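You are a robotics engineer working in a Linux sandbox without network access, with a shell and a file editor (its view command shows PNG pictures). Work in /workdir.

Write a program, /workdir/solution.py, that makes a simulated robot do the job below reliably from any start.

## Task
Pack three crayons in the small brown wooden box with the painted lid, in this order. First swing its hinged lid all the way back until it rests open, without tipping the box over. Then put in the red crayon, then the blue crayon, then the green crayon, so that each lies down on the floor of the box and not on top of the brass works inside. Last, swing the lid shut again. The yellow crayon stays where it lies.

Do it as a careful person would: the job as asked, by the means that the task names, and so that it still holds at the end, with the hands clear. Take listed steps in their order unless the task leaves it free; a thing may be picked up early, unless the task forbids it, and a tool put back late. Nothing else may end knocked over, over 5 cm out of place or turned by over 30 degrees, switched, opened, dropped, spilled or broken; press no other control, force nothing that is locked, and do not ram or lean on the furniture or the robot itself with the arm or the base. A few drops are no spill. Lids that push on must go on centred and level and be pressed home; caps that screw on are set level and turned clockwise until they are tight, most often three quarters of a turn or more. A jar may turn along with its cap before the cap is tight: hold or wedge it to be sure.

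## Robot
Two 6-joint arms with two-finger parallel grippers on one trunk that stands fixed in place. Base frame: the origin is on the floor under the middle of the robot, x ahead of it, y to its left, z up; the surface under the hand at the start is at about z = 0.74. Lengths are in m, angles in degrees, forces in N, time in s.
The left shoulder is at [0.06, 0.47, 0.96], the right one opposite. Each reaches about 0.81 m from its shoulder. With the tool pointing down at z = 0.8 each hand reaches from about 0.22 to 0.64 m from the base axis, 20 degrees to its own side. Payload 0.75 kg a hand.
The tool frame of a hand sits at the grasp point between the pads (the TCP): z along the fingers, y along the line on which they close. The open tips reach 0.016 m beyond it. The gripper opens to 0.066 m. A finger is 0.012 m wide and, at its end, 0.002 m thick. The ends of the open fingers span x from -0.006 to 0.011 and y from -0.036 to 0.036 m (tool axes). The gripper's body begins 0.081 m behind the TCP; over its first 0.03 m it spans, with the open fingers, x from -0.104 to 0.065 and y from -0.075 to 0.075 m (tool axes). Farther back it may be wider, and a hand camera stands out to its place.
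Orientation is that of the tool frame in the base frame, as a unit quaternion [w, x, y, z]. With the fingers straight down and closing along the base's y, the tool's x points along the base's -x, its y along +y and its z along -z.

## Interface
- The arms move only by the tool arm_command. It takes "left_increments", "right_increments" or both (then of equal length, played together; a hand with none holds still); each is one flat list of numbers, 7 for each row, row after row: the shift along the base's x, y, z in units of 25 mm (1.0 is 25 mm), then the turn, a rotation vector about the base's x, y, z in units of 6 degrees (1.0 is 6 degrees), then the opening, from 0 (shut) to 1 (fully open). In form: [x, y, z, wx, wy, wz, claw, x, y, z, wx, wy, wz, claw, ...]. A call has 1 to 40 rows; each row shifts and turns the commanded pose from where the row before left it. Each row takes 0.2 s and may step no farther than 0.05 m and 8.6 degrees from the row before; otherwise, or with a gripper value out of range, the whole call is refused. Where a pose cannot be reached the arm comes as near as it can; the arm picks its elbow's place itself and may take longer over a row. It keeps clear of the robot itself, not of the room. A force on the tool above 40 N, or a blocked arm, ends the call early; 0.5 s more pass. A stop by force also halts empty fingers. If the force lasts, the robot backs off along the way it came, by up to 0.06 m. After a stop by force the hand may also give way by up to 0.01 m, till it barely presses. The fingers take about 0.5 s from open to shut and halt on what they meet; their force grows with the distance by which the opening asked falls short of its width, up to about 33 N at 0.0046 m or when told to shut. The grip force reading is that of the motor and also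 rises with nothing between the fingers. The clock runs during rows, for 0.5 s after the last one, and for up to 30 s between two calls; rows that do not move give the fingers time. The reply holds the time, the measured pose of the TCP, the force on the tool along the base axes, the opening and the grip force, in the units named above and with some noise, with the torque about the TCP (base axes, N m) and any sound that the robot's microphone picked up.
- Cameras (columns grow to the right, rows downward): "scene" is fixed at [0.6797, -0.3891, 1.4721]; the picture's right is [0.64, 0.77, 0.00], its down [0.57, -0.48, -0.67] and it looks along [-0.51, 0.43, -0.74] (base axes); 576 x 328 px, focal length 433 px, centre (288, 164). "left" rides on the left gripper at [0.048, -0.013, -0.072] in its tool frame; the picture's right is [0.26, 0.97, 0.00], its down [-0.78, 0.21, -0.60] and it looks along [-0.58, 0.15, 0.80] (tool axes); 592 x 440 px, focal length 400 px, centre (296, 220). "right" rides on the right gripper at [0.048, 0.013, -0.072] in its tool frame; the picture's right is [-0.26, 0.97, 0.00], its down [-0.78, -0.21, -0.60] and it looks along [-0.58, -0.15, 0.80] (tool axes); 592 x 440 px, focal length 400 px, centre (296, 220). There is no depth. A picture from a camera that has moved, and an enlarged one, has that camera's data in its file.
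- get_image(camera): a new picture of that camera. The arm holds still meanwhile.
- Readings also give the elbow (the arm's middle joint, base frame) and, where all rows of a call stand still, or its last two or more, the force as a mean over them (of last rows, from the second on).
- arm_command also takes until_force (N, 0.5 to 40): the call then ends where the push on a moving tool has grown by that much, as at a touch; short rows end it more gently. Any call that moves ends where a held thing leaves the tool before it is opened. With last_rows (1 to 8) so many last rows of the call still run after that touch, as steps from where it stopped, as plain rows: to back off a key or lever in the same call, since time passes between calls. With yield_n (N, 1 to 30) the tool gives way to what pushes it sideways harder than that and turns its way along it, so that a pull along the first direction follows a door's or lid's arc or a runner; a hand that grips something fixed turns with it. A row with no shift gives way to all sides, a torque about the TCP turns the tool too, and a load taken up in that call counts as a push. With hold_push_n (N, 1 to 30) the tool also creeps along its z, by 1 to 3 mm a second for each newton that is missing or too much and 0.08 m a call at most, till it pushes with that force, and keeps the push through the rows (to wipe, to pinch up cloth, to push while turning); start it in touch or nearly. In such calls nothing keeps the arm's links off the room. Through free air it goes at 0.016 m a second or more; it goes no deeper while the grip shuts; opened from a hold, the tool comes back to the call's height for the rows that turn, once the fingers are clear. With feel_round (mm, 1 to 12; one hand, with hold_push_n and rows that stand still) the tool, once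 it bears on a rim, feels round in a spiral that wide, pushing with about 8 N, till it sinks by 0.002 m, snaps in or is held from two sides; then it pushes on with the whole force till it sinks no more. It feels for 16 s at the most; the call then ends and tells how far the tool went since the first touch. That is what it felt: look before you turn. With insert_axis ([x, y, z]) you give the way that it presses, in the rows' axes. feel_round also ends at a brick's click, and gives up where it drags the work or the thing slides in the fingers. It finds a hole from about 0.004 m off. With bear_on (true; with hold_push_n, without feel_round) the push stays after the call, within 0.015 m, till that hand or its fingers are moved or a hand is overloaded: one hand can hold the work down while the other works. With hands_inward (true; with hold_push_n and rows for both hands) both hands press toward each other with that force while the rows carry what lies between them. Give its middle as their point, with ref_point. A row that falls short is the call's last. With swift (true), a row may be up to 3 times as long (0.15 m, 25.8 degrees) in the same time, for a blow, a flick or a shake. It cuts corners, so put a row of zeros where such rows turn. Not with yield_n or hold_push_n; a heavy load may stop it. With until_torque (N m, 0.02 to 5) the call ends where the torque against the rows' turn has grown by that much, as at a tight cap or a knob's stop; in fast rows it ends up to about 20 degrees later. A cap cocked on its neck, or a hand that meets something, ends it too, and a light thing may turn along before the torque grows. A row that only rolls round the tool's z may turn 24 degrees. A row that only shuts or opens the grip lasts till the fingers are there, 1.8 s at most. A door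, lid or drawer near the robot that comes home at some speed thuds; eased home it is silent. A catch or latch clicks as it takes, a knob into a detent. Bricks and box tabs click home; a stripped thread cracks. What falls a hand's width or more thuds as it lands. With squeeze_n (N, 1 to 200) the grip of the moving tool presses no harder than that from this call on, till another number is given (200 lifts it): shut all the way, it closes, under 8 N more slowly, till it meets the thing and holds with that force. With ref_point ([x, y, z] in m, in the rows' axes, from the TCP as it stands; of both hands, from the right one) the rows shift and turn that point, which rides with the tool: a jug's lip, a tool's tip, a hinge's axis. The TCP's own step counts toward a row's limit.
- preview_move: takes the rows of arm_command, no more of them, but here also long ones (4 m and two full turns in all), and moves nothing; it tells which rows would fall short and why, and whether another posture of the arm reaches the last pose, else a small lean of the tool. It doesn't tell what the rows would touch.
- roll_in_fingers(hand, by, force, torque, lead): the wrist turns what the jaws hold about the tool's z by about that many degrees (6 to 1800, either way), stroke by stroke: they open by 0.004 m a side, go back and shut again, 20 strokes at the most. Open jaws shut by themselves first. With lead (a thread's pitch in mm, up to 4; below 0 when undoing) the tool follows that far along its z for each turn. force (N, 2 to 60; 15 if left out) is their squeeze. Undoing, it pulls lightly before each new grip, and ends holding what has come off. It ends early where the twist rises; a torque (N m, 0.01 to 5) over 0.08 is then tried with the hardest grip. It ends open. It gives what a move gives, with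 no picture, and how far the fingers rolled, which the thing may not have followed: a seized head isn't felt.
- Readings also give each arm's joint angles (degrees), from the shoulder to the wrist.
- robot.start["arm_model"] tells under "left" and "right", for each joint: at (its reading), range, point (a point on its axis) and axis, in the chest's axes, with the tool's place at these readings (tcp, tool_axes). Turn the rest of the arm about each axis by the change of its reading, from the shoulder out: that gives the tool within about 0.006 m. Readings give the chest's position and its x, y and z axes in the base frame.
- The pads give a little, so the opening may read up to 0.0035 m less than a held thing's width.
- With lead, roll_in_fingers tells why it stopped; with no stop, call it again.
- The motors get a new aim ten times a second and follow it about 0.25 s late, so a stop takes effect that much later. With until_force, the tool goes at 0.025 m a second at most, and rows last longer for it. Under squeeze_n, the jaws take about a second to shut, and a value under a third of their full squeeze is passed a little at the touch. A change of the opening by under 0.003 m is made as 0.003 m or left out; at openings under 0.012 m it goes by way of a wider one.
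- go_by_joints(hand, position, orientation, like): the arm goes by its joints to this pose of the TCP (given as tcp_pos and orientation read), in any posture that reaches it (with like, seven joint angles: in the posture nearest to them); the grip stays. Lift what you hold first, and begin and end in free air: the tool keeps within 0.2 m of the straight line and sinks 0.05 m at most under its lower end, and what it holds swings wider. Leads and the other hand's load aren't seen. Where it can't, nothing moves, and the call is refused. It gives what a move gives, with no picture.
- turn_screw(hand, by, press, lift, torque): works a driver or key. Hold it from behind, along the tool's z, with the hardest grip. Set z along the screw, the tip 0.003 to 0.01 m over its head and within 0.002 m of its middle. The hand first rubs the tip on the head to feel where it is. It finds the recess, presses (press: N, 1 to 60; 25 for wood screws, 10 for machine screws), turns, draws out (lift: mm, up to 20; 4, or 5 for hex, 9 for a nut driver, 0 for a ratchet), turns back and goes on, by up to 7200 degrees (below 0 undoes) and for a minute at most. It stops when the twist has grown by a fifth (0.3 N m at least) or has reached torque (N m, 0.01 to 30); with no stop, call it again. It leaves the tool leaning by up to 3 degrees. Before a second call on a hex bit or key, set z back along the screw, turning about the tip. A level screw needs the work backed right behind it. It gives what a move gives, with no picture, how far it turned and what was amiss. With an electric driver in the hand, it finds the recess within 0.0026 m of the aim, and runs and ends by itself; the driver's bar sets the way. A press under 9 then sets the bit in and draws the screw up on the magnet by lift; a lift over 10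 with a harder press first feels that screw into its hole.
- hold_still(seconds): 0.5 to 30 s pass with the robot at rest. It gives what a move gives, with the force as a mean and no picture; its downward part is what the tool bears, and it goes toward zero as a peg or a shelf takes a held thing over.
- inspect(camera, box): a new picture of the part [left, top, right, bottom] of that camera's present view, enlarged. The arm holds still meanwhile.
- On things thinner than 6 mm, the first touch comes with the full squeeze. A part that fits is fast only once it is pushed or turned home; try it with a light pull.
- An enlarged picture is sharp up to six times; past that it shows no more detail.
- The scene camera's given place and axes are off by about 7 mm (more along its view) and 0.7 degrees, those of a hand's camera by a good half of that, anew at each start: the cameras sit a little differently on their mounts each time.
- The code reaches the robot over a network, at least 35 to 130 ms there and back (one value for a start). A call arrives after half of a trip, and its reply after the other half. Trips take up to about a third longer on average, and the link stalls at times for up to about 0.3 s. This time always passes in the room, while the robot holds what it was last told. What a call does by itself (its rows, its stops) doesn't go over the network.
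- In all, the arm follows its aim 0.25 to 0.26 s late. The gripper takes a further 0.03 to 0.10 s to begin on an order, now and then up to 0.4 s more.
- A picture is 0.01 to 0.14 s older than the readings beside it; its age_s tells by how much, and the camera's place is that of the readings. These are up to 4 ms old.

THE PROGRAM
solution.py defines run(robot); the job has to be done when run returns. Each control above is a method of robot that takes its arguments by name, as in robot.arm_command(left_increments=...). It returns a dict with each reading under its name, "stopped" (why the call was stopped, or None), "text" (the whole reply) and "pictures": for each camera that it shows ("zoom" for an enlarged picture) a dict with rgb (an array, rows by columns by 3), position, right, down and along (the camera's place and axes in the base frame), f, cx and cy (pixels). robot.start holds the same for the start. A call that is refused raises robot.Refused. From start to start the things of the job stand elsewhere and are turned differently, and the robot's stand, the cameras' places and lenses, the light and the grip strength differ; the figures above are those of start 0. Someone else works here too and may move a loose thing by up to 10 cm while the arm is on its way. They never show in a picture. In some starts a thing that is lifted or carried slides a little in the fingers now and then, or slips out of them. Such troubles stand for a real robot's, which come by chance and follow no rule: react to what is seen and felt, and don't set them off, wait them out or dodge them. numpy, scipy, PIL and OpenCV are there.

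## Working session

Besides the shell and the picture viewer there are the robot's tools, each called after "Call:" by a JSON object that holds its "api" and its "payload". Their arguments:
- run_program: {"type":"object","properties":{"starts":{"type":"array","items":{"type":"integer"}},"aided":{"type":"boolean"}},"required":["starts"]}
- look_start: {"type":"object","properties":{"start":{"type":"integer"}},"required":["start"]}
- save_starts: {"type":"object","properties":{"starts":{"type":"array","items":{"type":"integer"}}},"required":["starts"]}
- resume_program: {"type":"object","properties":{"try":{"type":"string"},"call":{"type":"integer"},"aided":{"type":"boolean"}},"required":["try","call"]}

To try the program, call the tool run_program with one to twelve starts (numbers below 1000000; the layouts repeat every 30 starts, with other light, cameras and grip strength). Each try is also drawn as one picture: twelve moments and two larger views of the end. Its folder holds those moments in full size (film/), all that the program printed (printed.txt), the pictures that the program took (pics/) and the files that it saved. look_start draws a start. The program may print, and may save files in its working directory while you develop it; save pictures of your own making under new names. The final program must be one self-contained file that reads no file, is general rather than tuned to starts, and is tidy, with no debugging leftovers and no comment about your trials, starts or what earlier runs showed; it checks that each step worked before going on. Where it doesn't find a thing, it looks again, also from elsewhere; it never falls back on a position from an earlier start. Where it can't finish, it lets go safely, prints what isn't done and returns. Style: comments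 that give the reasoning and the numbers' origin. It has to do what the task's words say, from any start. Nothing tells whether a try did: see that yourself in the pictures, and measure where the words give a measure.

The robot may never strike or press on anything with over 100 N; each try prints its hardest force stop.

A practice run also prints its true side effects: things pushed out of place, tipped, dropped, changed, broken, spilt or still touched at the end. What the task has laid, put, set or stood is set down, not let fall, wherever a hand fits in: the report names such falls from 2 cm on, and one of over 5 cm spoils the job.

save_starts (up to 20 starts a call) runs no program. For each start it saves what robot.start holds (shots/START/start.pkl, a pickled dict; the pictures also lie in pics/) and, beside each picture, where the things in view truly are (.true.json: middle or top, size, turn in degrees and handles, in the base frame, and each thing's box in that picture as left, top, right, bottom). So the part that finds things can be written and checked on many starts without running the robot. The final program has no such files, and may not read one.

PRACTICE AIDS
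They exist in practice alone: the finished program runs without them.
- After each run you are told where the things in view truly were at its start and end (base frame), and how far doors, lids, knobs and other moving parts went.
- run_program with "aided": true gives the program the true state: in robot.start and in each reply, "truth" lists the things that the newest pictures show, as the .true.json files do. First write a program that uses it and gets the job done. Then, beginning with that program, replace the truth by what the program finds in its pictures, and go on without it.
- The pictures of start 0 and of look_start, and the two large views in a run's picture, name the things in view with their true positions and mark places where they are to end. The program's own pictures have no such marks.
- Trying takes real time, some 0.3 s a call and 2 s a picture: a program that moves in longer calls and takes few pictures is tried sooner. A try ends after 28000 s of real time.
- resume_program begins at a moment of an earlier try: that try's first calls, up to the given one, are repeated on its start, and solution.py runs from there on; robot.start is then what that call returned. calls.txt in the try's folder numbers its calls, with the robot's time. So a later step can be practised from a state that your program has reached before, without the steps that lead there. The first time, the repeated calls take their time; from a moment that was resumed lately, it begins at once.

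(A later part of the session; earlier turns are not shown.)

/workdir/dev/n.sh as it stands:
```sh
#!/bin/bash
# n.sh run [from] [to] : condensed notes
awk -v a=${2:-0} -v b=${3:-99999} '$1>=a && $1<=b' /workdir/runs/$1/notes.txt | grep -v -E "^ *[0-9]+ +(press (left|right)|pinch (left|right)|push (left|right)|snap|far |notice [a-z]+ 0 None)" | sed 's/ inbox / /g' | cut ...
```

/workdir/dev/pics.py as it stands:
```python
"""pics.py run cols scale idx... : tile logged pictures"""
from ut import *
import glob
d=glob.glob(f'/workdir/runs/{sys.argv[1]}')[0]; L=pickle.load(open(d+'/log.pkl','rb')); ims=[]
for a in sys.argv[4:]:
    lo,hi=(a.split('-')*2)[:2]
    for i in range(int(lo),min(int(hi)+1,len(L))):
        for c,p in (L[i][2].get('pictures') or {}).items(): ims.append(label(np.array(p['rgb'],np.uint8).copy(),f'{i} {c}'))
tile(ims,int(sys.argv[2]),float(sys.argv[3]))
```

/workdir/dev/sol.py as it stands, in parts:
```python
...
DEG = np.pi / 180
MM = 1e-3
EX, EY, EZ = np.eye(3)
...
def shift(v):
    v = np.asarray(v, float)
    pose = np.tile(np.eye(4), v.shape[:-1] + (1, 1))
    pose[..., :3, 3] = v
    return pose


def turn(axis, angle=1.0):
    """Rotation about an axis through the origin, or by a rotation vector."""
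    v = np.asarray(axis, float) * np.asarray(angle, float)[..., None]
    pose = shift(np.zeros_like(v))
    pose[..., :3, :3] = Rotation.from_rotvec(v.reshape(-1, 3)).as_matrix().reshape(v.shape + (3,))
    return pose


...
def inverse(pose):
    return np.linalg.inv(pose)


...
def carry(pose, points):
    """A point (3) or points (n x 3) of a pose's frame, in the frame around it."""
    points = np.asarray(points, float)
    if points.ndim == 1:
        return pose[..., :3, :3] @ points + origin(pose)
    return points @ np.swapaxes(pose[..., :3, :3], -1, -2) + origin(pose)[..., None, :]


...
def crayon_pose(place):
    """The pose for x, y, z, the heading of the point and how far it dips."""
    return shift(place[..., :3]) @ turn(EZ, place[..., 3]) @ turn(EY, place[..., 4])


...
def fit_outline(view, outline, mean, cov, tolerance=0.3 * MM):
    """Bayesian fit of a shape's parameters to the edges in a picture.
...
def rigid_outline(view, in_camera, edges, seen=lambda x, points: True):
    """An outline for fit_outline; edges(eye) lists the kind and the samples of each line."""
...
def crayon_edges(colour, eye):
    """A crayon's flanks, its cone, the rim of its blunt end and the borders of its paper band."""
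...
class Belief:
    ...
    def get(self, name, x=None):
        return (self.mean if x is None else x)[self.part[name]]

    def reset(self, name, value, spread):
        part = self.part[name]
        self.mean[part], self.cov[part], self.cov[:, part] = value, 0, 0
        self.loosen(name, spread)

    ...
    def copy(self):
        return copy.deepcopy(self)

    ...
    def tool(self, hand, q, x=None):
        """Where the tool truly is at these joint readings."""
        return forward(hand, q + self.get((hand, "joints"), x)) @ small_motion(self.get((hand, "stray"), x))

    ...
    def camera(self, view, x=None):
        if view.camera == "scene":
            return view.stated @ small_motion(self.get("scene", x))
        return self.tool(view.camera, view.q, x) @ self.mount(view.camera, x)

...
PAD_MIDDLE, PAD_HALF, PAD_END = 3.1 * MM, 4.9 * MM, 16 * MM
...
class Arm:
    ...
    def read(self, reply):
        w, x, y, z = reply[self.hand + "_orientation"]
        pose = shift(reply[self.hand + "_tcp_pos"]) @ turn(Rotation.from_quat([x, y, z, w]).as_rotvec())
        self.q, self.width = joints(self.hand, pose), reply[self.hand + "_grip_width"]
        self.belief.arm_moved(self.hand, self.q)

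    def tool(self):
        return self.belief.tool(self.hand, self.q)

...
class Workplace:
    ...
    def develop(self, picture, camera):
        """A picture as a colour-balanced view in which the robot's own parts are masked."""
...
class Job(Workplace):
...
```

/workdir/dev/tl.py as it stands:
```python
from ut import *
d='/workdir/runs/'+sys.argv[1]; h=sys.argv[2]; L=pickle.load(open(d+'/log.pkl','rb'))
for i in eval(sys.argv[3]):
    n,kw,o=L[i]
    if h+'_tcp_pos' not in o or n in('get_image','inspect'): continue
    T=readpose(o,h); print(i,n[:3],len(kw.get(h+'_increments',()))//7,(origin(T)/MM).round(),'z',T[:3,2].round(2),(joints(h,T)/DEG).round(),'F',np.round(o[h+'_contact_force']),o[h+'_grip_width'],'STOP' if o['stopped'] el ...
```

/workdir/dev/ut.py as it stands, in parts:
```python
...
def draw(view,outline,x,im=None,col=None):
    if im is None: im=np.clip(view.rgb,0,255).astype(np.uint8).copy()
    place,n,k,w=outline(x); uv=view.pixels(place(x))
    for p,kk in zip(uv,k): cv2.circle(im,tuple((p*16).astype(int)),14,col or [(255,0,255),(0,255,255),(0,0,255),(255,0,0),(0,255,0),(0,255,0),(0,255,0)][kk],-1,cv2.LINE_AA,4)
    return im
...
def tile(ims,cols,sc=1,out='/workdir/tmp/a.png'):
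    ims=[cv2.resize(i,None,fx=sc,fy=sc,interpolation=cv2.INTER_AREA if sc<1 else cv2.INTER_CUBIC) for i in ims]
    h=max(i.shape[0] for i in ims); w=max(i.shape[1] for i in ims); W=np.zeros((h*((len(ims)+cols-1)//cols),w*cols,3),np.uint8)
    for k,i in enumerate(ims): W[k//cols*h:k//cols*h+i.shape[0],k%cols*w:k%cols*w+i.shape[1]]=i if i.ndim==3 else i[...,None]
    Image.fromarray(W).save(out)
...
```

```bash
cd /workdir; W=190 dev/n.sh 027_start23 | grep -v -E "notice|track" | awk '/Done: pack the blue/{f=1} f' | head -90
```

```text
135 ## Done: pack the blue crayon
139 on table green 0.988 [-129 238 5 103 -0] err [4.5 -0.4 0] yaw 1 dip -0/0
139 direct green 2.19 right far end [-0.627 4.29 -35] -15.3
142 on table green 0.975 [-129 236 5 103 -0] err [5 -2.2 0] yaw 1 dip -0/0
145 hover 1 [-130 236 5 103 -0] err [4.7 -2.7 0] yaw 1 dip -0/0
147 down miss [2.5 0.1 2.2] 0.6 F [-7.8 -13.6 8.2]
148 grip 0.0095 miss [2.6 0.5 2.7] 0.6 F [11.5 18.4 0.7]
149 entry 1.51 [-0.156 40.5 12.9 46.7]
154 hold 0 [0 0 0 0 0] [-51.4 12.1 131 -89.1 40.3] err [5.6 -5.2 4.9] yaw 10 dip 40/50 true [-51 14 126] z [88 164]
158 hold 0 [0 0 0 0 0] [-61 2.3 85.6 -89.4 40] err [5.1 -5.5 3.6] yaw 9 dip 40/50 true [-59 5 82] z [44 120]
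159 inserted box [550 14 38] lid 100.2 /[100] err [5.4 -3.9] 0.8 [-63.6 -3.4 60.5 -90.3 40.8] err [5.5 -4.6 2.5] yaw 10 dip 41/49 true [-60 -1 58] z [20 95] miss [-0.5 4.6 6.3] 0.5 F [-20.3 
168 in box green 1 [-64.7 0.8 44.1 -89.6 20.2] err [5.8 -1.9 0.1] yaw 32 dip 20/61 true [-64 1 44] z [20 67]
179 press 20 [-65.7 6.36 49.6]
180 press 20 [-65.7 5.6 49.1]
181 press 20 [-65.5 5.69 49.1]
182 press 24 [-65.8 5.41 48.5]
183 press 24 [-65.9 5.47 48.3]
184 press 28 [-65.7 5.59 48.1]
190 in box green 1 [-65.5 -3.2 41.4 -89.9 15.6] err [6.9 -2.2 0.4] yaw 44 dip 16/72 true [-66 -3 41] z [20 62]
202 press 20 [-64.3 7.86 48.7]
203 press 20 [-64.1 7.82 48.5]
204 press 24 [-63.5 7.48 48]
205 press 24 [-63.3 7.45 48]
206 press 28 [-63 7.49 47.8]
212 in box green 1 [-65 -2.8 42.8 -89.5 16.6] err [6.3 -1.3 0.8] yaw 34 dip 17/65 true [-65 -2 42] z [20 63]
221 press 20 [-64.2 7.37 48.8]
222 press 20 [-64 7.37 48.4]
223 press 20 [-64 7.39 48.3]
224 press 24 [-64.3 7.35 48.1]
225 press 28 [-64.2 7.29 47.9]
231 in box green 1 [-65.3 -2.9 42 -89.8 16.8] err [6 -1.7 1] yaw 39 dip 17/69 true [-65 -2 41] z [20 62]
243 press 20 [-66.1 8.1 49.4]
244 press 20 [-65.9 8.08 49.2]
245 press 24 [-65.5 8.01 49]
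246 press 28 [-65.7 7.93 48.6]
247 press 28 [-65.6 7.87 48.5]
253 in box green 1 [-65.4 -3.3 41.8 -89.9 15.7] err [6.2 -1.6 0.8] yaw 44 dip 16/72 true [-65 -2 41] z [20 61]
264 press 20 [-68.2 8.65 49.1]
265 press 20 [-68.1 8.77 48.7]
266 press 20 [-67.8 8.96 48.7]
267 ## Setback: stopped in row 2 (right hand): the force on the tool passed its limit at 40 N (the readings are from after the stop); the commanded pose is now the measured one
274 in box green 1 [-65.5 -3.3 41.5 -90.1 15.4] err [6.3 -2.1 0.5] yaw 43 dip 15/72 true [-65 -2 41] z [20 62]
285 press 20 [-65.6 8.22 48.9]
286 press 20 [-65.5 8.24 48.7]
287 press 24 [-65.1 8.02 48.8]
288 press 28 [-63.9 7.4 48]
289 press 28 [-63.5 7.39 47.7]
295 in box green 1 [-65.2 -3 42.9 -89.9 17.1] err [5.8 -1.4 1.9] yaw 36 dip 17/67 true [-65 -1 41] z [20 63]
305 press 20 [-66.7 9.03 50.3]
306 press 20 [-66.8 9.1 49.9]
307 press 20 [-66.8 8.88 49.7]
308 press 24 [-66.5 9.11 49.1]
309 press 24 [-66.3 9.12 48.9]
310 ## Setback: stopped in row 4 (right hand): the force on the tool passed its limit at 40 N (the readings are from after the stop); the commanded pose is now the measured one
317 in box green 1 [-65.6 -3.2 41.9 -89.8 17.8] err [5 -1.7 0.9] yaw 47 dip 18/74 true [-65 -3 41] z [20 62]
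326 press 20 [-65.5 5.96 48.7]
327 press 20 [-65.4 6.04 48.4]
328 press 20 [-65.2 6 48.4]
329 press 24 [-64.3 6.09 47.9]
330 press 24 [-64.1 6.11 47.8]
331 press 28 [-63.9 5.97 47.5]
332 press 28 [-63.9 6.09 47.4]
337 in box green 1 [-65.4 -3.1 41.8 -89.9 16.9] err [5.9 -1.5 0.8] yaw 39 dip 17/69 true [-65 -2 41] z [20 62]
348 press 20 [-66 6.87 49.1]
349 press 20 [-65.8 6.84 48.8]
350 press 20 [-65.5 6.67 48.8]
351 press 24 [-65 6.52 48.7]
352 ## Setback: stopped in row 4 (right hand): the force on the tool passed its limit at 40 N (the readings are from after the stop); the commanded pose is now the measured one
358 in box green 1 [-65.2 -3 42.1 -89.9 16.8] err [6.5 -0.5 1.1] yaw 39 dip 17/69 true [-66 -3 41] z [20 63]
369 press 20 [-65.3 5.84 48.8]
370 press 20 [-64.8 5.96 48.7]
371 press 24 [-64.2 5.62 47.8]
372 press 24 [-63.9 5.69 47.6]
373 press 28 [-63.5 5.58 47.5]
378 in box green 1 [-65 -3 43.5 -89.9 17] err [5.9 -0.5 1.5] yaw 36 dip 17/67 true [-65 -2 42] z [20 63]
388 press 20 [-64.8 4.97 48.5]
389 press 20 [-64.7 4.63 47.9]
390 press 20 [-64.5 4.59 47.7]
391 press 24 [-64 4.32 47.6]
392 press 28 [-63.2 4.41 46.8]
393 press 28 [-63.1 4.38 46.7]
395 ## Not done: pack the green crayon, shut the lid
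```

```bash
cd /workdir/dev; python tl.py 027_start17 right 'range(112,118)'; python tl.py 027_start12 right 'range(25,31)'; cat t_all.py; python pics.py 027_start23 3 0.7 145 154 158
```

```text
112 arm 5 [613. -45. 908.] z [ 0.54  0.26 -0.8 ] [ 40.  55.  38. -11.  51.  16.] F [-26. -22.  -1.] 0.0091  
115 arm 10 [611. -49. 895.] z [ 0.54  0.25 -0.81] [ 40.  55.  40. -11.  50.  16.] F [-19. -18.  -4.] 0.0091 STOP 
116 arm 7 [597. -54. 940.] z [ 0.56  0.27 -0.79] [ 40.  47.  48. -12.  49.  16.] F [28. 22.  1.] 0.0091  
117 go_ 0 [598. -55. 940.] z [ 0.56  0.27 -0.79] [ 40.  47.  48. -12.  48.  16.] F [15. 13.  3.] 0.0091  
25 arm 4 [591.  65. 840.] z [ 0.66  0.48 -0.58] [ 48.  68.  34. -22.  26.  33.] F [-8. -9. -0.] 0.0406  
26 arm 29 [550.  44. 934.] z [ 0.63  0.29 -0.72] [ 51.  57.  33. -23.  52.  36.] F [25. 29. -0.] 0.0396  
27 arm 4 [550.  43. 934.] z [ 0.63  0.29 -0.72] [ 51.  57.  33. -24.  52.  36.] F [ 5.  7. -1.] 0.0597  
28 arm 8 [546.  40. 944.] z [ 0.63  0.29 -0.72] [ 52.  54.  36. -24.  52.  37.] F [-20. -27.  -4.] 0.0597 STOP 
29 arm 8 [528.  32. 986.] z [ 0.65  0.3  -0.7 ] [ 53.  46.  44. -25.  51.  39.] F [22. 29.  4.] 0.0597  
30 go_ 0 [528.  31. 986.] z [ 0.65  0.3  -0.7 ] [ 53.  46.  45. -25.  51.  39.] F [-5. -8. -3.] 0.0597  
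from ut import *
for s in eval(sys.argv[1]):
    tr=truth(s); C=[tr[c] for c in('red','blue','green','yellow')]; room=Room(tr['box'],[0],tr['machine'],C); H=[h for h in HANDS if length((origin(tr['box'])-SHOULDER[h])[:2])<.8]
    o=f'{s}'
    for f,a,b in ((plan_pinch,0,55),(plan_push,55,100),(plan_push,100,0)): o+=f' {f.__name__[5:]} {min(f(room,h,a*DEG,b*DEG)[0] for h in H):.1f}'
    room=Room(tr['box'],[LID_OPEN],tr['machine'],C[3:],C)
    for sl in SLOTS: o+=f' {sl[:2]} {min(plan_packing(room,h,sl)[0] for h in H):.1f}'+(f'/{min(plan_press(room,h,sl)[0] for h in H):.1f}' if sl in ENDS else '')
    print(o,flush=True)
```

View /workdir/tmp/a.png

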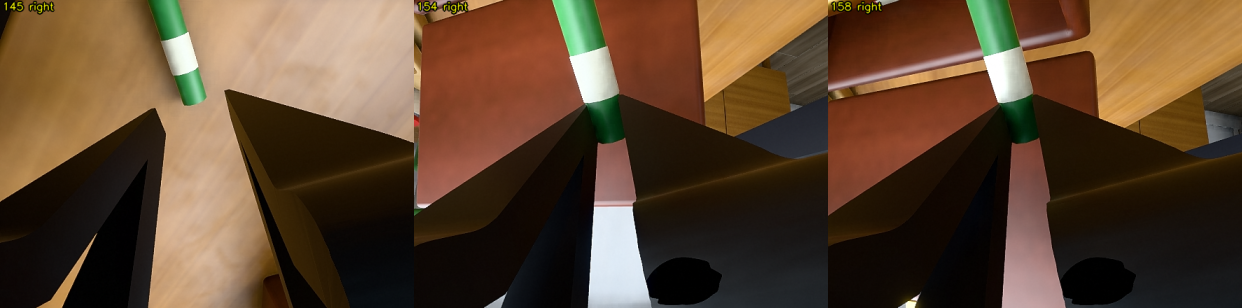

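```bash
cd /workdir; cat src/p2_edges.py
```

```text
# ---------------------------------------------------------------------------
# Pictures, and fitting the outlines of known shapes to them
# ---------------------------------------------------------------------------

class View:
    """A picture with its lens. `pose` is the best guess of the camera's true pose."""

    def __init__(self, picture, camera, q=None):
        self.camera, self.q, self.shades = camera, q, {}
        self.rgb = cv2.GaussianBlur(np.asarray(picture["rgb"], np.float32), (0, 0), 0.8)
        self.size = np.array(self.rgb.shape[1::-1])
        self.f = picture["f"]
        self.centre = np.array([picture["cx"], picture["cy"]]) - 0.5
        self.stated = shift(picture["position"])
        axes = np.stack([picture[k] for k in ("right", "down", "along")], axis=1)
        self.stated[:3, :3] = Rotation.from_matrix(axes).as_matrix()
        self.pose = self.stated
        self.hidden = np.zeros(self.rgb.shape[:2], np.uint8)

    def pixels(self, local):
        return local[..., :2] / np.maximum(local[..., 2:], 0.005) * self.f + self.centre

    def project(self, points):
        return self.pixels(carry(inverse(self.pose), points))

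    def rays(self, uv):
        xy = (np.asarray(uv, float) - self.centre) / self.f
        return unit(np.concatenate([xy, np.ones_like(xy[..., :1])], -1) @ self.pose[:3, :3].T)

    def at_height(self, uv, z):
        rays, eye = self.rays(uv), origin(self.pose)
        return eye + rays * (z - eye[2]) / np.minimum(rays[..., 2:], -1e-3)

    def hide(self, local, margin):
        """Mark the convex hull of these points (camera frame) as covered by the robot."""
        hull = cv2.convexHull(np.clip(self.pixels(local), -5000, 5000).astype(np.int32))
        cv2.fillConvexPoly(self.hidden, hull, 1)
        cv2.polylines(self.hidden, [hull], True, 1, 2 * margin)

    def shows(self, uv, border=3):
        inside = ((uv >= border) & (uv <= self.size - 1 - border)).all(-1)
        col, row = np.moveaxis(np.clip(uv, 0, self.size - 1).astype(int), -1, 0)
        return inside & (self.hidden[row, col] == 0)


def sample(image, uv):
    flat = np.clip(uv, -1e4, 1e4).reshape(1, -1, 2).astype(np.float32)
    parts = [cv2.remap(image, part, None, cv2.INTER_LINEAR, borderMode=cv2.BORDER_REPLICATE)
             for part in np.array_split(flat, 1 + flat.shape[1] // 32000, axis=1)]
    return np.hstack(parts).reshape(uv.shape[:-1] + image.shape[2:])


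FINGER_EDGE, WALL_EDGE, LID_EDGE, BRASS_EDGE, STEEL_EDGE, BAND_EDGE = range(6)
WAX_EDGE = {"red": 6, "green": 7, "blue": 8}


def edge_strength(view, uv, normals, kinds, offsets):
    """How well each place along each outward normal looks like that kind of edge."""
    spots = uv[:, None] + normals[:, None] * offsets[:, None]
    inner = sample(view.rgb, spots - 1.25 * normals[:, None])
    outer = sample(view.rgb, spots + 1.25 * normals[:, None])
    # Scaled so that a step counts about the same in shade as in full light.
    step = (outer - inner) / np.sqrt((inner + outer).mean(-1, keepdims=True) + 20)
    red, green, blue = np.moveaxis(step, -1, 0)
    # A shadow keeps the ratio of green to red, so this step ignores it.
    yellower = 2.5 * (green - red * (inner + outer + 10)[..., 1] / (inner + outer + 15)[..., 0])
    purer = 12 * (inner / (inner.sum(-1, keepdims=True) + 15) - outer / (outer.sum(-1, keepdims=True) + 15))
    strength = np.choose(kinds[:, None], [
        np.maximum(red, green),                    # fingers are darker than all else
        yellower,
        np.maximum(green, 1.3 * (green - blue)),   # the lacquer is dark, or in glare less yellow
        -yellower,
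        -0.5 * blue,
        -0.3 * (red + green + blue),
        *np.moveaxis(purer, -1, 0)])
    return np.maximum(strength, 0), view.shows(spots)


def fit_outline(view, outline, mean, cov, tolerance=0.3 * MM):
    """Bayesian fit of a shape's parameters to the edges in a picture.

    outline(x) samples the visible edges and returns place (the samples' places in
    the camera frame as a function of the parameters), their outward normals in the
    picture, their kinds and their weights. The result is the new mean and covariance,
    the share of samples that met an edge, and the number of those.
    """
    rng = np.random.default_rng(0)
    values, vectors = np.linalg.eigh(cov)
    root = vectors * np.sqrt(np.maximum(values, 0))
    identity = np.eye(len(mean))

    def linearise(z):
        place, normals, kinds, weights = outline(mean + root @ z)
        local = place(mean + root @ z)
        uv = view.pixels(local)
        slope = np.stack([((view.pixels(place(mean + root @ (z + 1e-3 * e))) - uv) * normals).sum(1)
                          for e in identity], axis=1) / 1e-3
        noise = 0.3 ** 2 + (tolerance * view.f / local[:, 2]) ** 2
        return uv, normals, kinds, slope, weights / noise

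    def search(z, spread):
        """Particle search, from blurred edges to sharp ones; gives a few distinct optima."""
        uv, normals, kinds, slope, _ = linearise(z)
        if len(uv) < 12:
            return []
        sigma = spread * np.median(length(slope))
        reach = int(np.clip(4 * sigma, 6, 110))
        strength, _ = edge_strength(view, uv, normals, kinds, np.arange(-reach, reach + 1.0))
        strength = strength / (strength + 0.7)
        basis = np.linalg.svd(slope, full_matrices=False)[2][:7]
        crowd = spread * 1.2 * rng.normal(size=(3000, len(basis))) @ basis
        blur = max(sigma / 3, 1.0)
        while True:
            bell = np.exp(-0.5 * (np.arange(-int(3 * blur), int(3 * blur) + 1) / blur) ** 2)
            wide = np.exp(ndimage.grey_dilation(np.log(strength + 0.02), structure=np.log(bell)[None]))
            index = np.clip(np.rint(crowd @ slope.T).astype(int) + reach, 0, 2 * reach)
            score = wide[np.arange(len(uv)), index].mean(1) - 0.002 * ((z + crowd) ** 2).sum(1)
            crowd = crowd[np.argsort(-score)[:60]]
            if blur <= 1.0:
                break
            blur = max(blur * 0.6, 1.0)
            seen = slope @ basis.T
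            leeway = np.linalg.inv(seen.T @ seen / len(uv) / (0.6 * blur) ** 2
                                   + np.eye(len(basis)) / (0.5 * spread) ** 2)
            steps = rng.normal(size=(1440, len(basis))) @ np.linalg.cholesky(leeway).T @ basis
            crowd = np.vstack([crowd, np.repeat(crowd, 24, axis=0) + steps])
        return [z + crowd[0]]

    def polish(z):
        """Robust Gauss-Newton steps onto the nearest strong edges."""
        for width in (2.5, 1.5, 1.0, 1.0):
            uv, normals, kinds, slope, weights = linearise(z)
            if len(uv) < 12:
                return mean, cov, 0.0, 0
            offsets = np.arange(-3 * width, 3 * width + 0.1, 0.2)
            strength, shown = edge_strength(view, uv, normals, kinds, offsets)
            peak = (strength == ndimage.maximum_filter1d(strength, 9, axis=1)) & shown
            peak[:, [0, -1]] = False
            merit = strength * peak * np.exp(-0.5 * (offsets / (1.5 * width)) ** 2)
            miss, found = offsets[merit.argmax(1)], merit.max(1) > 0.35
            step = np.zeros_like(z)
            for _ in range(4):
                w = weights * found / (1 + ((miss - slope @ step) / width) ** 2) ** 2
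                information = identity + slope.T @ (slope * w[:, None])
                step = np.linalg.solve(information, slope.T @ (w * miss) - z)
            z = z + step
        met = found & (np.abs(miss - slope @ step) < 1.5)
        return mean + root @ z, root @ np.linalg.inv(information) @ root.T, met.mean(), met.sum()

    starts = search(np.zeros(len(mean)), 1.0)
    # A large first step slides the samples along their edges, so search once more from there.
    starts += [z for first in list(starts) for z in search(first, 0.5)]
    return max((polish(z) for z in starts), key=lambda fit: fit[2], default=(mean, cov, 0.0, 0))


def outward_normals(view, local, along, outward):
    """Picture normals of edges that run `along` and face `outward` (camera frame)."""
    uv = view.pixels(local)
    tangent = unit(view.pixels(local + 1e-4 * along) - uv)
    normals = np.stack([tangent[:, 1], -tangent[:, 0]], axis=1)
    facing = ((view.pixels(local + 1e-4 * outward) - uv) * normals).sum(1)
    return normals * np.where(facing < 0, -1, 1)[:, None]


def rod_side(a, b, radius, eye, towards, spacing):
    """Samples on that silhouette line of a rod which lies on the side `towards`."""
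    count = max(3, int(length(b - a) / spacing))
    side = unit(np.cross(b - a, a - eye))
    side *= 1 if side @ towards > 0 else -1
    points = a + np.outer((np.arange(count) + 0.5) / count, b - a) + radius * side
    return np.hstack([points, np.tile([*unit(b - a), *side], (count, 1))])


def cuboid_silhouette(cuboid, radius, eye, spacing):
    """Silhouette lines of a cuboid with rounded edges: rows of point, direction, outward."""
    core = grown(cuboid, -radius)
    lines = []
    for axis, i, j in itertools.product(range(3), (0, 1), (0, 1)):
        u, v = (axis + 1) % 3, (axis + 2) % 3
        ends = core.copy()
        ends[:, u], ends[:, v] = core[i, u], core[j, v]
        out_u, out_v = 2 * i - 1, 2 * j - 1
        if ((eye[u] - cuboid[i, u]) * out_u > 0) != ((eye[v] - cuboid[j, v]) * out_v > 0):
            towards = np.eye(3)[u] * out_u + np.eye(3)[v] * out_v
            lines.append(rod_side(*ends, radius, eye, towards, spacing))
    return lines


def blocked_by(cuboid, eye, points, beyond=1.0):
    """Whether the sight lines to these points (or so much farther) pass through a cuboid."""
    low, high = ((corner - eye) / (points - eye + 1e-12) for corner in cuboid)
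    enter, leave = np.minimum(low, high).max(-1), np.maximum(low, high).min(-1)
    return (enter < leave) & (enter < beyond) & (leave > 0)


def seen_inside_box(eye, lid_angle, points):
    """Whether points in the box can be seen past its rim, lid and works (all in the box frame)."""
    sight, to_lid = eye - points, inverse(lid_pose(lid_angle))
    at_rim = points + sight * (HOLLOW[1, 2] - points[..., 2:]) / sight[..., 2:]
    part = ((BARREL_AXIS - points) * sight)[..., 1:].sum(-1) / (sight[..., 1:] ** 2).sum(-1)
    at_barrel = points + sight * np.maximum(part, 0)[..., None] - BARREL_AXIS
    return (((np.abs(at_rim[..., :2]) < HOLLOW[1, :2] + MM).all(-1) | (points[..., 2] > HOLLOW[1, 2]))
            & ((length(at_barrel[..., 1:]) > BARREL_RADIUS) | (np.abs(at_barrel[..., 0]) > BARREL_HALF))
            & ~blocked_by(WORKS, eye, points)
            & ~blocked_by(LID, carry(to_lid, eye), carry(to_lid, points))
            & ~blocked_by(TAB, carry(to_lid, eye), carry(to_lid, points)))


def box_outline(view, box_in_camera, lid_angle):
    """The box's outline for fit_outline; both arguments are functions of the parameters."""

    def outline(x):
        pose, lid = box_in_camera(x), lid_pose(lid_angle(x))
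        eye = origin(inverse(pose))
        lid_eye = carry(inverse(lid), eye)
        parts = [
            (WALL_EDGE, False, cuboid_silhouette(BODY, ROUNDING["body"], eye, 4 * MM)),
            (LID_EDGE, True, cuboid_silhouette(LID, ROUNDING["lid"], lid_eye, 4 * MM)),
            (BRASS_EDGE, True, cuboid_silhouette(TAB, ROUNDING["tab"], lid_eye, 2 * MM)),
            # The comb's rear edge is broken up by its teeth.
            (STEEL_EDGE, False, [line for line in cuboid_silhouette(COMB, 0, eye, 2.5 * MM)
                                 if line[:, 1].min() < COMB[1, 1] - MM and abs(line[0, 5]) < 0.5])]
        # Errors along one line are alike, so a line counts as three samples at most.
        rows = np.vstack([np.hstack([line, np.tile([kind, on_lid, min(0.25, 3 / len(line))],
                                                   (len(line), 1))])
                          for kind, on_lid, lines in parts for line in lines])
        kinds, on_lid = rows[:, 9].astype(int), rows[:, 10:11] > 0
        points, along, outward = (np.where(on_lid, moved, own) for own, moved in (
            (rows[:, :3], carry(lid, rows[:, :3])),
            (rows[:, 3:6], rows[:, 3:6] @ lid[:3, :3].T), (rows[:, 6:9], rows[:, 6:9] @ lid[:3, :3].T)))

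        # Wood in front of wood shows no edge, so such samples need a clear view beyond as well.
        beside = points + 2.1 * MM * outward
        beside_lid = carry(inverse(lid), beside)
        wood = (kinds == WALL_EDGE) | (kinds == LID_EDGE)
        depth = np.where(wood, 9.0, 0.995)
        clear = ~(blocked_by(BODY, eye, beside, depth) | blocked_by(LID, lid_eye, beside_lid, depth)
                  | blocked_by(TAB, lid_eye, beside_lid, depth))
        works = ~wood & ~on_lid[:, 0]
        keep = np.where(works, seen_inside_box(eye, lid_angle(x), beside), clear)
        local = carry(pose, points)
        keep &= view.shows(view.pixels(local), 5) & (local[:, 2] > 0.03)
        own, moves = rows[keep, :3], on_lid[keep]

        def place(y):
            return carry(box_in_camera(y), np.where(moves, carry(lid_pose(lid_angle(y)), own), own))

        normals = outward_normals(view, local[keep], along[keep] @ pose[:3, :3].T,
                                  outward[keep] @ pose[:3, :3].T)
        return place, normals, kinds[keep], rows[keep, 11]

    return outline


def rigid_outline(view, in_camera, edges, seen=lambda x, points: True):
    """An outline for fit_outline; edges(eye) lists the kind and the samples of each line."""

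    def outline(x):
        pose = in_camera(x)
        rows = np.vstack([np.hstack([line, np.tile([kind, min(0.5, 3 / len(line))], (len(line), 1))])
                          for kind, line in edges(origin(inverse(pose)))])
        local = carry(pose, rows[:, :3])
        keep = view.shows(view.pixels(local), 4) & (local[:, 2] > 0.03) & seen(x, rows[:, :3])
        rows = rows[keep]
        normals = outward_normals(view, local[keep], rows[:, 3:6] @ pose[:3, :3].T,
                                  rows[:, 6:9] @ pose[:3, :3].T)
        return lambda y: carry(in_camera(y), rows[:, :3]), normals, rows[:, 9].astype(int), rows[:, 10]

    return outline


def finger_edges(eye):
    """The three edges of each fully open finger that its camera sees against the room."""
    lines = np.array([[(8.4, 2.86, 14), (15.14, 17.05, -19), (0, 1000, 0)],
                      [(6.5, 0, 16), (-0.3, 0, 16), (0, 0, 1000)],
                      [(-2.5, 0.2, 14), (-15.92, 3.84, -24), (0, -1000, 0)]]) * MM
    for (a, b, outward), side in itertools.product(lines, (-1, 1)):
        a, b = ((end + FULL_OPENING / 2 * EY) * [1, side, 1] for end in (a, b))
        yield FINGER_EDGE, rod_side(a, b, 0, eye, outward * [1, side, 1], length(b - a) / 14.5)


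def crayon_edges(colour, eye):
    """A crayon's flanks, its cone, the rim of its blunt end and the borders of its paper band."""
    facing, wax = unit(eye * [0, 1, 1]), WAX_EDGE[colour]
    across = np.cross(EX, facing)
    for side in (across, -across):
        for a, b in ((-CRAYON_HALF + 2 * MM, BAND[0] - 2 * MM), (BAND[1] + 3 * MM, CONE_START - 2 * MM)):
            yield wax, rod_side(a * EX, b * EX, CRAYON_RADIUS, eye, side, 2 * MM)
        yield wax, rod_side(34 * MM * EX + 4 * MM * side, 44 * MM * EX + 1.2 * MM * side,
                            0, eye, side, 2 * MM)
    arc = unit(facing + np.outer(np.linspace(-0.7, 0.7, 7), across))
    rim = -1 if eye[0] < -CRAYON_HALF else 1
    for kind, x, way, half in ((BAND_EDGE, BAND[0], -1, 1), (BAND_EDGE, BAND[1], 1, 1),
                               (wax, -CRAYON_HALF, -1, 0.9 * rim)):
        yield kind, np.hstack([x * EX + half * CRAYON_RADIUS * arc, np.cross(EX, arc),
                               np.tile(way * EX, (len(arc), 1))])
```

```bash
cd /workdir/dev; cat > t_hold.py <<'E'
from ut import *
def job_at(run,call):
    S=pickle.load(open(f'/workdir/runs/{run}/states.pkl','rb')); k=max(k for k in S if k<=call)
    job=sol.Job.__new__(sol.Job); job.__dict__.update(S[k]); return job
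def view_at(job,L,i,cam):
    j=max(k for k in range(i+1) if 'left_tcp_pos' in L[k][2])
    for a in job.arms.values(): a.read(L[j][2])
    return job.develop(L[i][2]['pictures'][cam],cam)
if __name__=='__main__':
    run='027_start23'; L=pickle.load(open(f'/workdir/runs/{run}/log.pkl','rb')); ims=[]
    for i in (154,):
        job=job_at(run,i); view=view_at(job,L,i,'right'); hand='right'
        for pitch in (0,5,10,15):
            trial=job.belief.copy(); g=carry(inverse(job.held),[PAD_MIDDLE,0,.013])
            H=job.held@shift(g)@turn(EY,pitch*DEG)@shift(-g)
            trial.reset("crayon", 0, [5 * MM, 0.4 * MM, 2.5 * MM, 0.6 * DEG, 4 * DEG])
            out=rigid_outline(view, lambda x: inverse(trial.camera(view, x)) @ trial.tool(hand, view.q, x) @ H@crayon_pose(trial.get('crayon',x)), lambda eye: crayon_edges('green', eye))
            m,c,share,count=fit_outline(view,out,trial.mean,trial.cov,.4*MM)
            print(pitch,share,count,trial.get('crayon',m)/[MM,MM,MM,DEG,DEG])
            im=draw(view,out,trial.mean,col=(255,0,0)); im=draw(view,out,m,im); im[view.hidden>0]//=2; ims.append(im[:240,150:350])
    tile(ims,4,1.6)
E
python t_hold.py
```

```text
0 0.48148148148148145 13 [ 2.235   0.005  -0.1469  0.0008 -1.0239]Traceback (most recent call last):
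  File "/workdir/dev/t_hold.py", line 20, in <module>
    im=draw(view,out,trial.mean,col=(255,0,0)); im=draw(view,out,m,im); im[view.hidden>0]//=2; ims.append(im[:240,150:350])
                                                   ~~~~^^^^^^^^^^^^^^^
  File "/workdir/dev/ut.py", line 16, in draw
    for p,kk in zip(uv,k): cv2.circle(im,tuple((p*16).astype(int)),14,col or [(255,0,255),(0,255,255),(0,0,255),(255,0,0),(0,255,0),(0,255,0),(0,255,0)][kk],-1,cv2.LINE_AA,4)
                                                                             ~~~~~~~~~~~~~~~~~~~~~~~~~~~~~~~~~~~~~~~~~~~~~~~~~~~~~~~~~~~~~~~~~~~~~~~~~~~^^^^
IndexError: list index out of range
```

View /workdir/tmp/a.png

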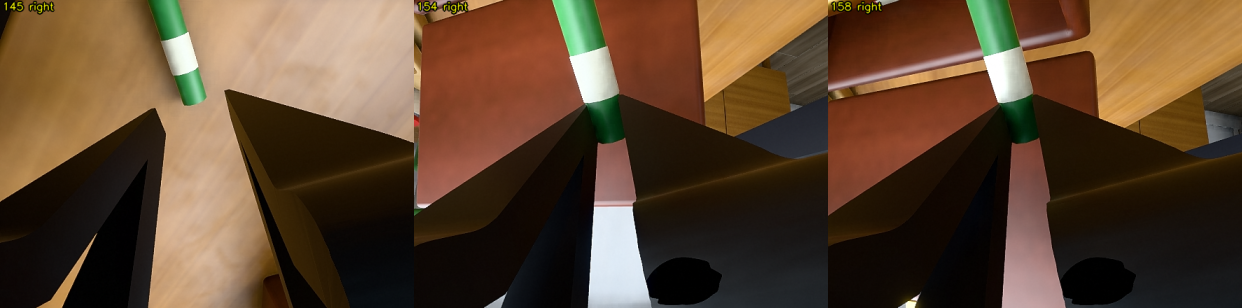

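```bash
cd /workdir/dev; sed -i 's/(0,255,0),(0,255,0),(0,255,0)\]\[kk\]/(0,255,0),(0,255,0),(0,255,0),(255,0,255),(255,255,0)][kk]/' ut.py; python t_hold.py
```

```text
0 0.48148148148148145 13 [ 2.235   0.005  -0.1469  0.0008 -1.0239]
5 0.46153846153846156 12 [ 2.8851  0.0145  0.5015 -0.009   0.4804]
10 0.4230769230769231 11 [ 3.8726  0.0095  0.3177 -0.0051 -0.2237]
15 0.2222222222222222 6 [ 4.4562  0.0043  0.5412 -0.008   0.1599]
```

View /workdir/tmp/a.png

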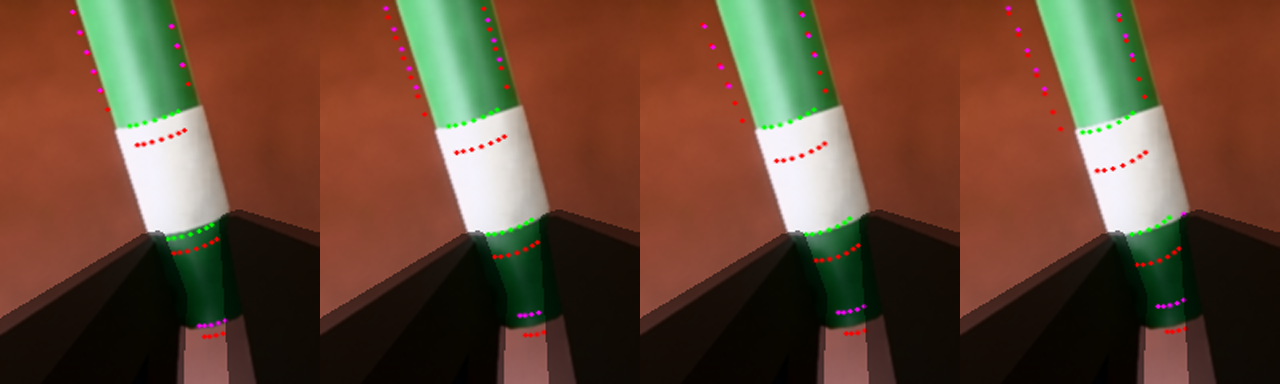

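```bash
cd /workdir; cat src/p3_find.py; cat dev/ed.py
```

```text
# ---------------------------------------------------------------------------
# Finding things by their colours
# ---------------------------------------------------------------------------

# Range of hue in degrees and least saturation. In balanced pictures the table's hue
# is 27 to 32 and that of the box 14 to 20, or down to -10 where the window glares on it.
SHADES = {"lacquer": (-30, 23.5, 0.07), "table": (24, 37, 0.2), "brass": (40, 70, 0.12),
          "red": (-22, 10, 0.42), "blue": (198, 250, 0.3), "green": (75, 165, 0.25),
          "yellow": (37, 62, 0.4), "enamel": (165, 215, 0.09)}
TAB_POINTS = lattice(block((-16, 16), (-65, -59), (78, 78)), (6, 2, 1))
MOVED_AT_MOST = np.array([0.11, 0.11, 45 * DEG])   # by the other worker, between two looks


def ramp(x, low, high):
    return np.clip((x - low) / (high - low), 0, 1)


def green_gain(rgb):
    """The gain on green that brings the table's hue to 30 degrees; None if little table shows."""
    red, green, blue = np.moveaxis(rgb[::3, ::3], -1, 0)
    hue = 60 * (green - blue) / np.maximum(red - blue, 1)
    wood = (blue < 0.7 * red) & (blue > 0.25 * red) & (red > 70) & (red < 245) & (np.abs(hue - 32) < 10)
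    return np.median((red + blue)[wood] / 2 / green[wood]) if wood.mean() > 0.08 else None


def shade_map(view, name):
    """How much each pixel has that shade, from 0 to 1; "pale" is the log of the least channel."""
    if name not in view.shades:
        hue, saturation, value = cv2.split(cv2.cvtColor(view.rgb, cv2.COLOR_RGB2HSV))
        if name == "pale":
            shade = np.log(view.rgb.min(-1) + 10)
        elif name == "white":
            shade = ramp(saturation, 0.25, 0.15) * ramp(value, 60, 100)
        else:
            low, high, least = SHADES[name]
            # Wood turns yellower in the shade, where it is also more saturated.
            hue = hue - 13 * (saturation - 0.55) - (low + high) / 2
            shade = (ramp((high - low) / 2 - np.abs((hue + 180) % 360 - 180), -2.5, 2.5)
                     * ramp(saturation, 0.7 * least, 1.3 * least) * ramp(saturation * value, 6, 16))
        view.shades[name] = shade.astype(np.float32)
    return view.shades[name]


def evidence(view, name, points, chance, counts=True):
    """Mean excess of a shade over chance at these points; unseen points say nothing."""
    uv = view.project(points)
    return ((sample(shade_map(view, name), uv) - chance) * (view.shows(uv, 1) & counts)).mean(-1)


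def halo(view, poses, name, cuboid, gap):
    """Evidence of a shade just outside a cuboid's silhouette."""
    outer = grown(cuboid, gap)
    points = lattice(outer, (5, 5, 3))
    points = points[(np.isclose(points, outer[0]) | np.isclose(points, outer[1])).sum(1) >= 2]
    eyes = carry(inverse(poses), origin(view.pose))[:, None]
    return evidence(view, name, carry(poses, points), 0.1, ~blocked_by(grown(cuboid, gap / 3), eyes, points))


def squared(views, heading):
    """The heading near this one that the long level edges in these views share."""
    offsets = [0.0]
    for view in views:
        edges = cv2.Canny(view.rgb.clip(0, 255).astype(np.uint8), 40, 100) * (1 - view.hidden)
        lines = cv2.HoughLinesP(edges, 1, 0.25 * DEG, 40, minLineLength=60, maxLineGap=3)
        for ends in () if lines is None else lines.reshape(-1, 2, 2):
            x, y, _ = np.cross(*view.rays(ends))
            offset = (np.arctan2(y, x) - heading + 45 * DEG) % (90 * DEG) - 45 * DEG
            offsets += [offset] * int(length(ends[1] - ends[0]) / 20) if abs(offset) < 12 * DEG else []
    return heading + np.median(offsets)


def find_machine(views, before=None):
    """The pose of the sewing machine, the one tall thing next to the work, or None."""
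    head = lattice(grown(MACHINE_HEAD, -10 * MM), (3, 3, 3))
    white = np.vstack([lattice(block((-82, 82), (-180, 197), (60, 60)), (2, 8, 1)),
                       lattice(block((-25, 25), (-170, 30), (230, 230)), (2, 4, 1))])

    def score(places):
        poses = on_table(places)
        return sum(evidence(view, "enamel", carry(poses, head), 0.3)
                   - halo(view, poses, "enamel", MACHINE_HEAD, 20 * MM)
                   + 0.5 * evidence(view, "white", carry(poses, white), 0.6)
                   - evidence(view, "table", carry(poses, white), 0)
                   + halo(view, poses, "table", MACHINE_BED, 20 * MM) for view in views)

    place, value = optimise(score, scatter([0.3, -0.8, -np.pi], [0.9, 0.8, np.pi], 8000),
                            [0.04, 0.04, 0.3], rounds=7, keep=40)
    place[2] = squared([view for view in views if view.camera == "scene"], place[2])
    place, _ = optimise(score, place + scatter([-0.03, -0.03, 0], [0.03, 0.03, 0], 300), [0.005, 0.005, 0], 3)
    return on_table(place) if value > 0.55 else before


def box_score(view, poses, lid_angle):
    """How much a picture looks like the box in each of these poses: about 0.7 at best."""
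    walls = lattice(grown(BODY, -6 * MM), (5, 4, 2))
    walls = walls[(np.abs(walls[:, :2]) > 0.8 * BODY[1, :2]).any(1)]
    plain = np.vstack([lattice(block((-72, 72), (-47, -36), (80, 80)), (6, 2, 1)),
                       lattice(block((-8, 22), (-15, 47), (80, 80)), (2, 4, 1))])
    flowers = np.array([(-60, 37, 81), (-72, 15, 81), (-60, -8, 81), (-37, 28, 81), (-50, 3, 81)]) * MM
    lids, shut = poses @ lid_pose(lid_angle), lid_angle < 20 * DEG
    wood = np.concatenate([carry(poses, walls), carry(lids, plain)], axis=1)
    around = np.array([BODY[0], LID[1]]) if shut else BODY
    marks = (-evidence(view, "lacquer", carry(lids, flowers), 0.5) if shut
             else evidence(view, "brass", carry(poses, BARREL_AXIS + along_crayon(range(-40, 41, 20))), 0.2))
    body = (evidence(view, "lacquer", wood, 0.25) - 0.4 * evidence(view, "red", wood, 0)
            + 0.3 * evidence(view, "white", carry(lids, plain), 0)   # glare can bleach the whole lid
            - halo(view, poses, "lacquer", around, 12 * MM))
    return body + ramp(body, 0, 0.2) * (0.2 * halo(view, poses, "table", around, 12 * MM) + 0.15 * marks
                                        + 0.2 * evidence(view, "brass", carry(lids, TAB_POINTS), 0.3))


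def brass_score(view, box, lid_angle):
    """From -1 to 1, how well the brass of tab and barrel shows just where it should. The outline
    alone is much the same with the lid shut as with the lid gone."""
    barrel = BARREL_AXIS + (BARREL_RADIUS + MM) * EZ + along_crayon(range(-40, 41, 10))
    bare = seen_inside_box(carry(inverse(box), origin(view.pose)), lid_angle, barrel)
    return (evidence(view, "brass", carry(box, barrel), 0.5, bare) - evidence(view, "brass", carry(box, barrel), 0.5, ~bare)
            + evidence(view, "brass", carry(box @ lid_pose(lid_angle), TAB_POINTS), 0.5))


def find_box(views, lid_angle, near=None):
    """The box's most likely x, y and turn, within the arms' reach or near a place, and its score."""
    def score(places):
        return sum(box_score(view, on_table(places), lid_angle) for view in views)

    middle, half = ([0.5, 0, 0], np.array([0.3, 0.5, np.pi])) if near is None else (near, MOVED_AT_MOST)
    bounds = middle - half, middle + half
    place, _ = optimise(score, scatter(*bounds, 4000), [0.02, 0.02, 0.4], 2, bounds)
    crowd = place + scatter([-0.035, -0.035, -half[2]], [0.035, 0.035, half[2]], 3000)
    return optimise(score, crowd, [0.006, 0.006, 0.12], keep=40)


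def crayon_score(view, colour, poses, seen=None):
    """How much a picture looks like a crayon in each of these poses: 1 at best, 0 if unseen."""
    wax = along_crayon([-42, -37, -13, -6, 1, 8, 15, 22, 29, 35, 40])
    band = along_crayon([-28, -25, -22])
    axis = carry(poses, np.vstack([wax, band, along_crayon([-53, -60, 52, 59])]))
    across = unit(np.cross(poses[:, :3, 0], origin(poses) - origin(view.pose)))[:, None]
    flanks = [axis[:, 1:12:2] + side * 11 * MM * across for side in (-1, 1)]
    points = np.concatenate([axis, *flanks], axis=1)
    uv = view.project(points)
    shown = view.shows(uv, 1) & (seen(points) if seen else True)
    shade, pale = sample(shade_map(view, colour), uv), sample(shade_map(view, "pale"), uv)
    on_wax, on_band, outside = slice(0, 11), slice(11, 14), slice(14, None)
    wax_pale = (pale * shown)[:, on_wax].sum(1) / np.maximum(shown[:, on_wax].sum(1), 1)
    paper = ramp(pale[:, on_band] - wax_pale[:, None], 0.2, 1.0) * (1 - 0.5 * shade[:, on_band])
    coloured = ((shade - 0.35) * shown)[:, on_wax].mean(1)
    return (coloured + np.clip(coloured, 0, 0.5) * ((paper - 0.3) * shown[:, on_band]).mean(1)
            - 0.8 * (shade * shown)[:, outside].mean(1))


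def find_crayon_on_table(view, colour):
    """The place (as for crayon_pose) and score of the best match within the arms' reach."""
    rows, columns = np.nonzero((shade_map(view, colour) > 0.5) & (view.hidden == 0))
    spots = view.at_height(np.stack([columns, rows], axis=1), TABLE_Z + CRAYON_RADIUS)
    spots = spots[distance_to(block((150, 800), (-600, 600), (0, 1000)), spots) < 0]
    if len(spots) < 8:
        return None, 0.0
    # One seed for each 6 mm of table, so that a near blotch cannot crowd out a far crayon.
    spots = spots[np.unique(np.rint(spots / (6 * MM)), axis=0, return_index=True)[1]]
    spots = spots[::1 + len(spots) // 1200]
    seeds = np.array([[*spot, heading, 0] for spot in spots for heading in np.arange(24) * 15 * DEG])
    around = lattice(block((-40, 40), (-20, 20), (-5, -5)), (4, 2, 1))

    def score(places):
        # The cloth's flowers and leaves have the crayons' colours too, but no table around them.
        poses = crayon_pose(places)
        return crayon_score(view, colour, poses) + 0.4 * evidence(view, "table", carry(poses, around), 1)

    return optimise(score, seeds, [4 * MM, 4 * MM, 0, 7 * DEG, 0], keep=60)


def find_crayon_in_box(views, colour, lid_angle):
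    """The same for a crayon lying or leaning anywhere in the box, with all poses in the box frame."""
    def seen(view):
        return lambda points: seen_inside_box(origin(view.pose), lid_angle, points)

    def score(places):
        poses = crayon_pose(places)
        sunk = np.maximum(3 * MM - distance_to_box(carry(poses, along_crayon([-38, -12, 12, 34]))), 0).max(1)
        return np.mean([crayon_score(view, colour, poses, seen(view)) for view in views], axis=0) - 40 * sunk

    def outline(view):
        return rigid_outline(view, lambda x: inverse(view.pose) @ crayon_pose(x), lambda eye: crayon_edges(colour, eye),
                             lambda x, points: seen(view)(carry(crayon_pose(x), points)))

    lying = [[*middle, np.arctan2(*inward[:2]) + way, 0] for middle, inward in SLOTS.values() for way in (0, np.pi)]
    spread = np.array([14 * MM, 7 * MM, 5 * MM, 5 * DEG, 2 * DEG])
    crowds = (np.vstack([place + scatter(-spread * [1, 1, 0, 1, 1], spread, 250) for place in lying]),
              scatter([-0.07, -0.05, 0.025, -np.pi, -0.8], [0.07, 0.05, 0.078, np.pi, 0.8], 20000))
    place, value = max((optimise(score, crowd, [4 * MM, 4 * MM, 4 * MM, 8 * DEG, 8 * DEG], 7, keep=50)
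                        for crowd in crowds), key=lambda found: found[1])
    # Colour alone leaves the height open by a centimetre; the edges in all views settle it.
    for order in (views, views[::-1]):
        cov = np.diag(np.square([3 * MM, 3 * MM, 8 * MM, 3 * DEG, 10 * DEG]))
        for view in order:
            *fitted, share, count = fit_outline(view, outline(view), place, cov, 0.6 * MM)
            if share > 0.4 and count >= 10 and score(fitted[0][None])[0] > 0.5 * value:
                place, cov = fitted
    return place, value
import glob
def sub(a,b,n=1):
    hits=[f for f in sorted(glob.glob('/workdir/src/p*.py')) if a in open(f).read()]
    c=sum(open(f).read().count(a) for f in hits)
    if c!=n and n: print('!!',c,'matches:',a[:70]); return
    for f in hits: s=open(f).read(); open(f,'w').write(s.replace(a,b))
def between(a,b,new):
    for f in sorted(glob.glob('/workdir/src/p*.py')):
        s=open(f).read()
        if a in s:
            i=s.index(a); j=s.index(b,i) if b else len(s); open(f,'w').write(s[:i]+new+s[j:]); return
    print('!! no',a)
```

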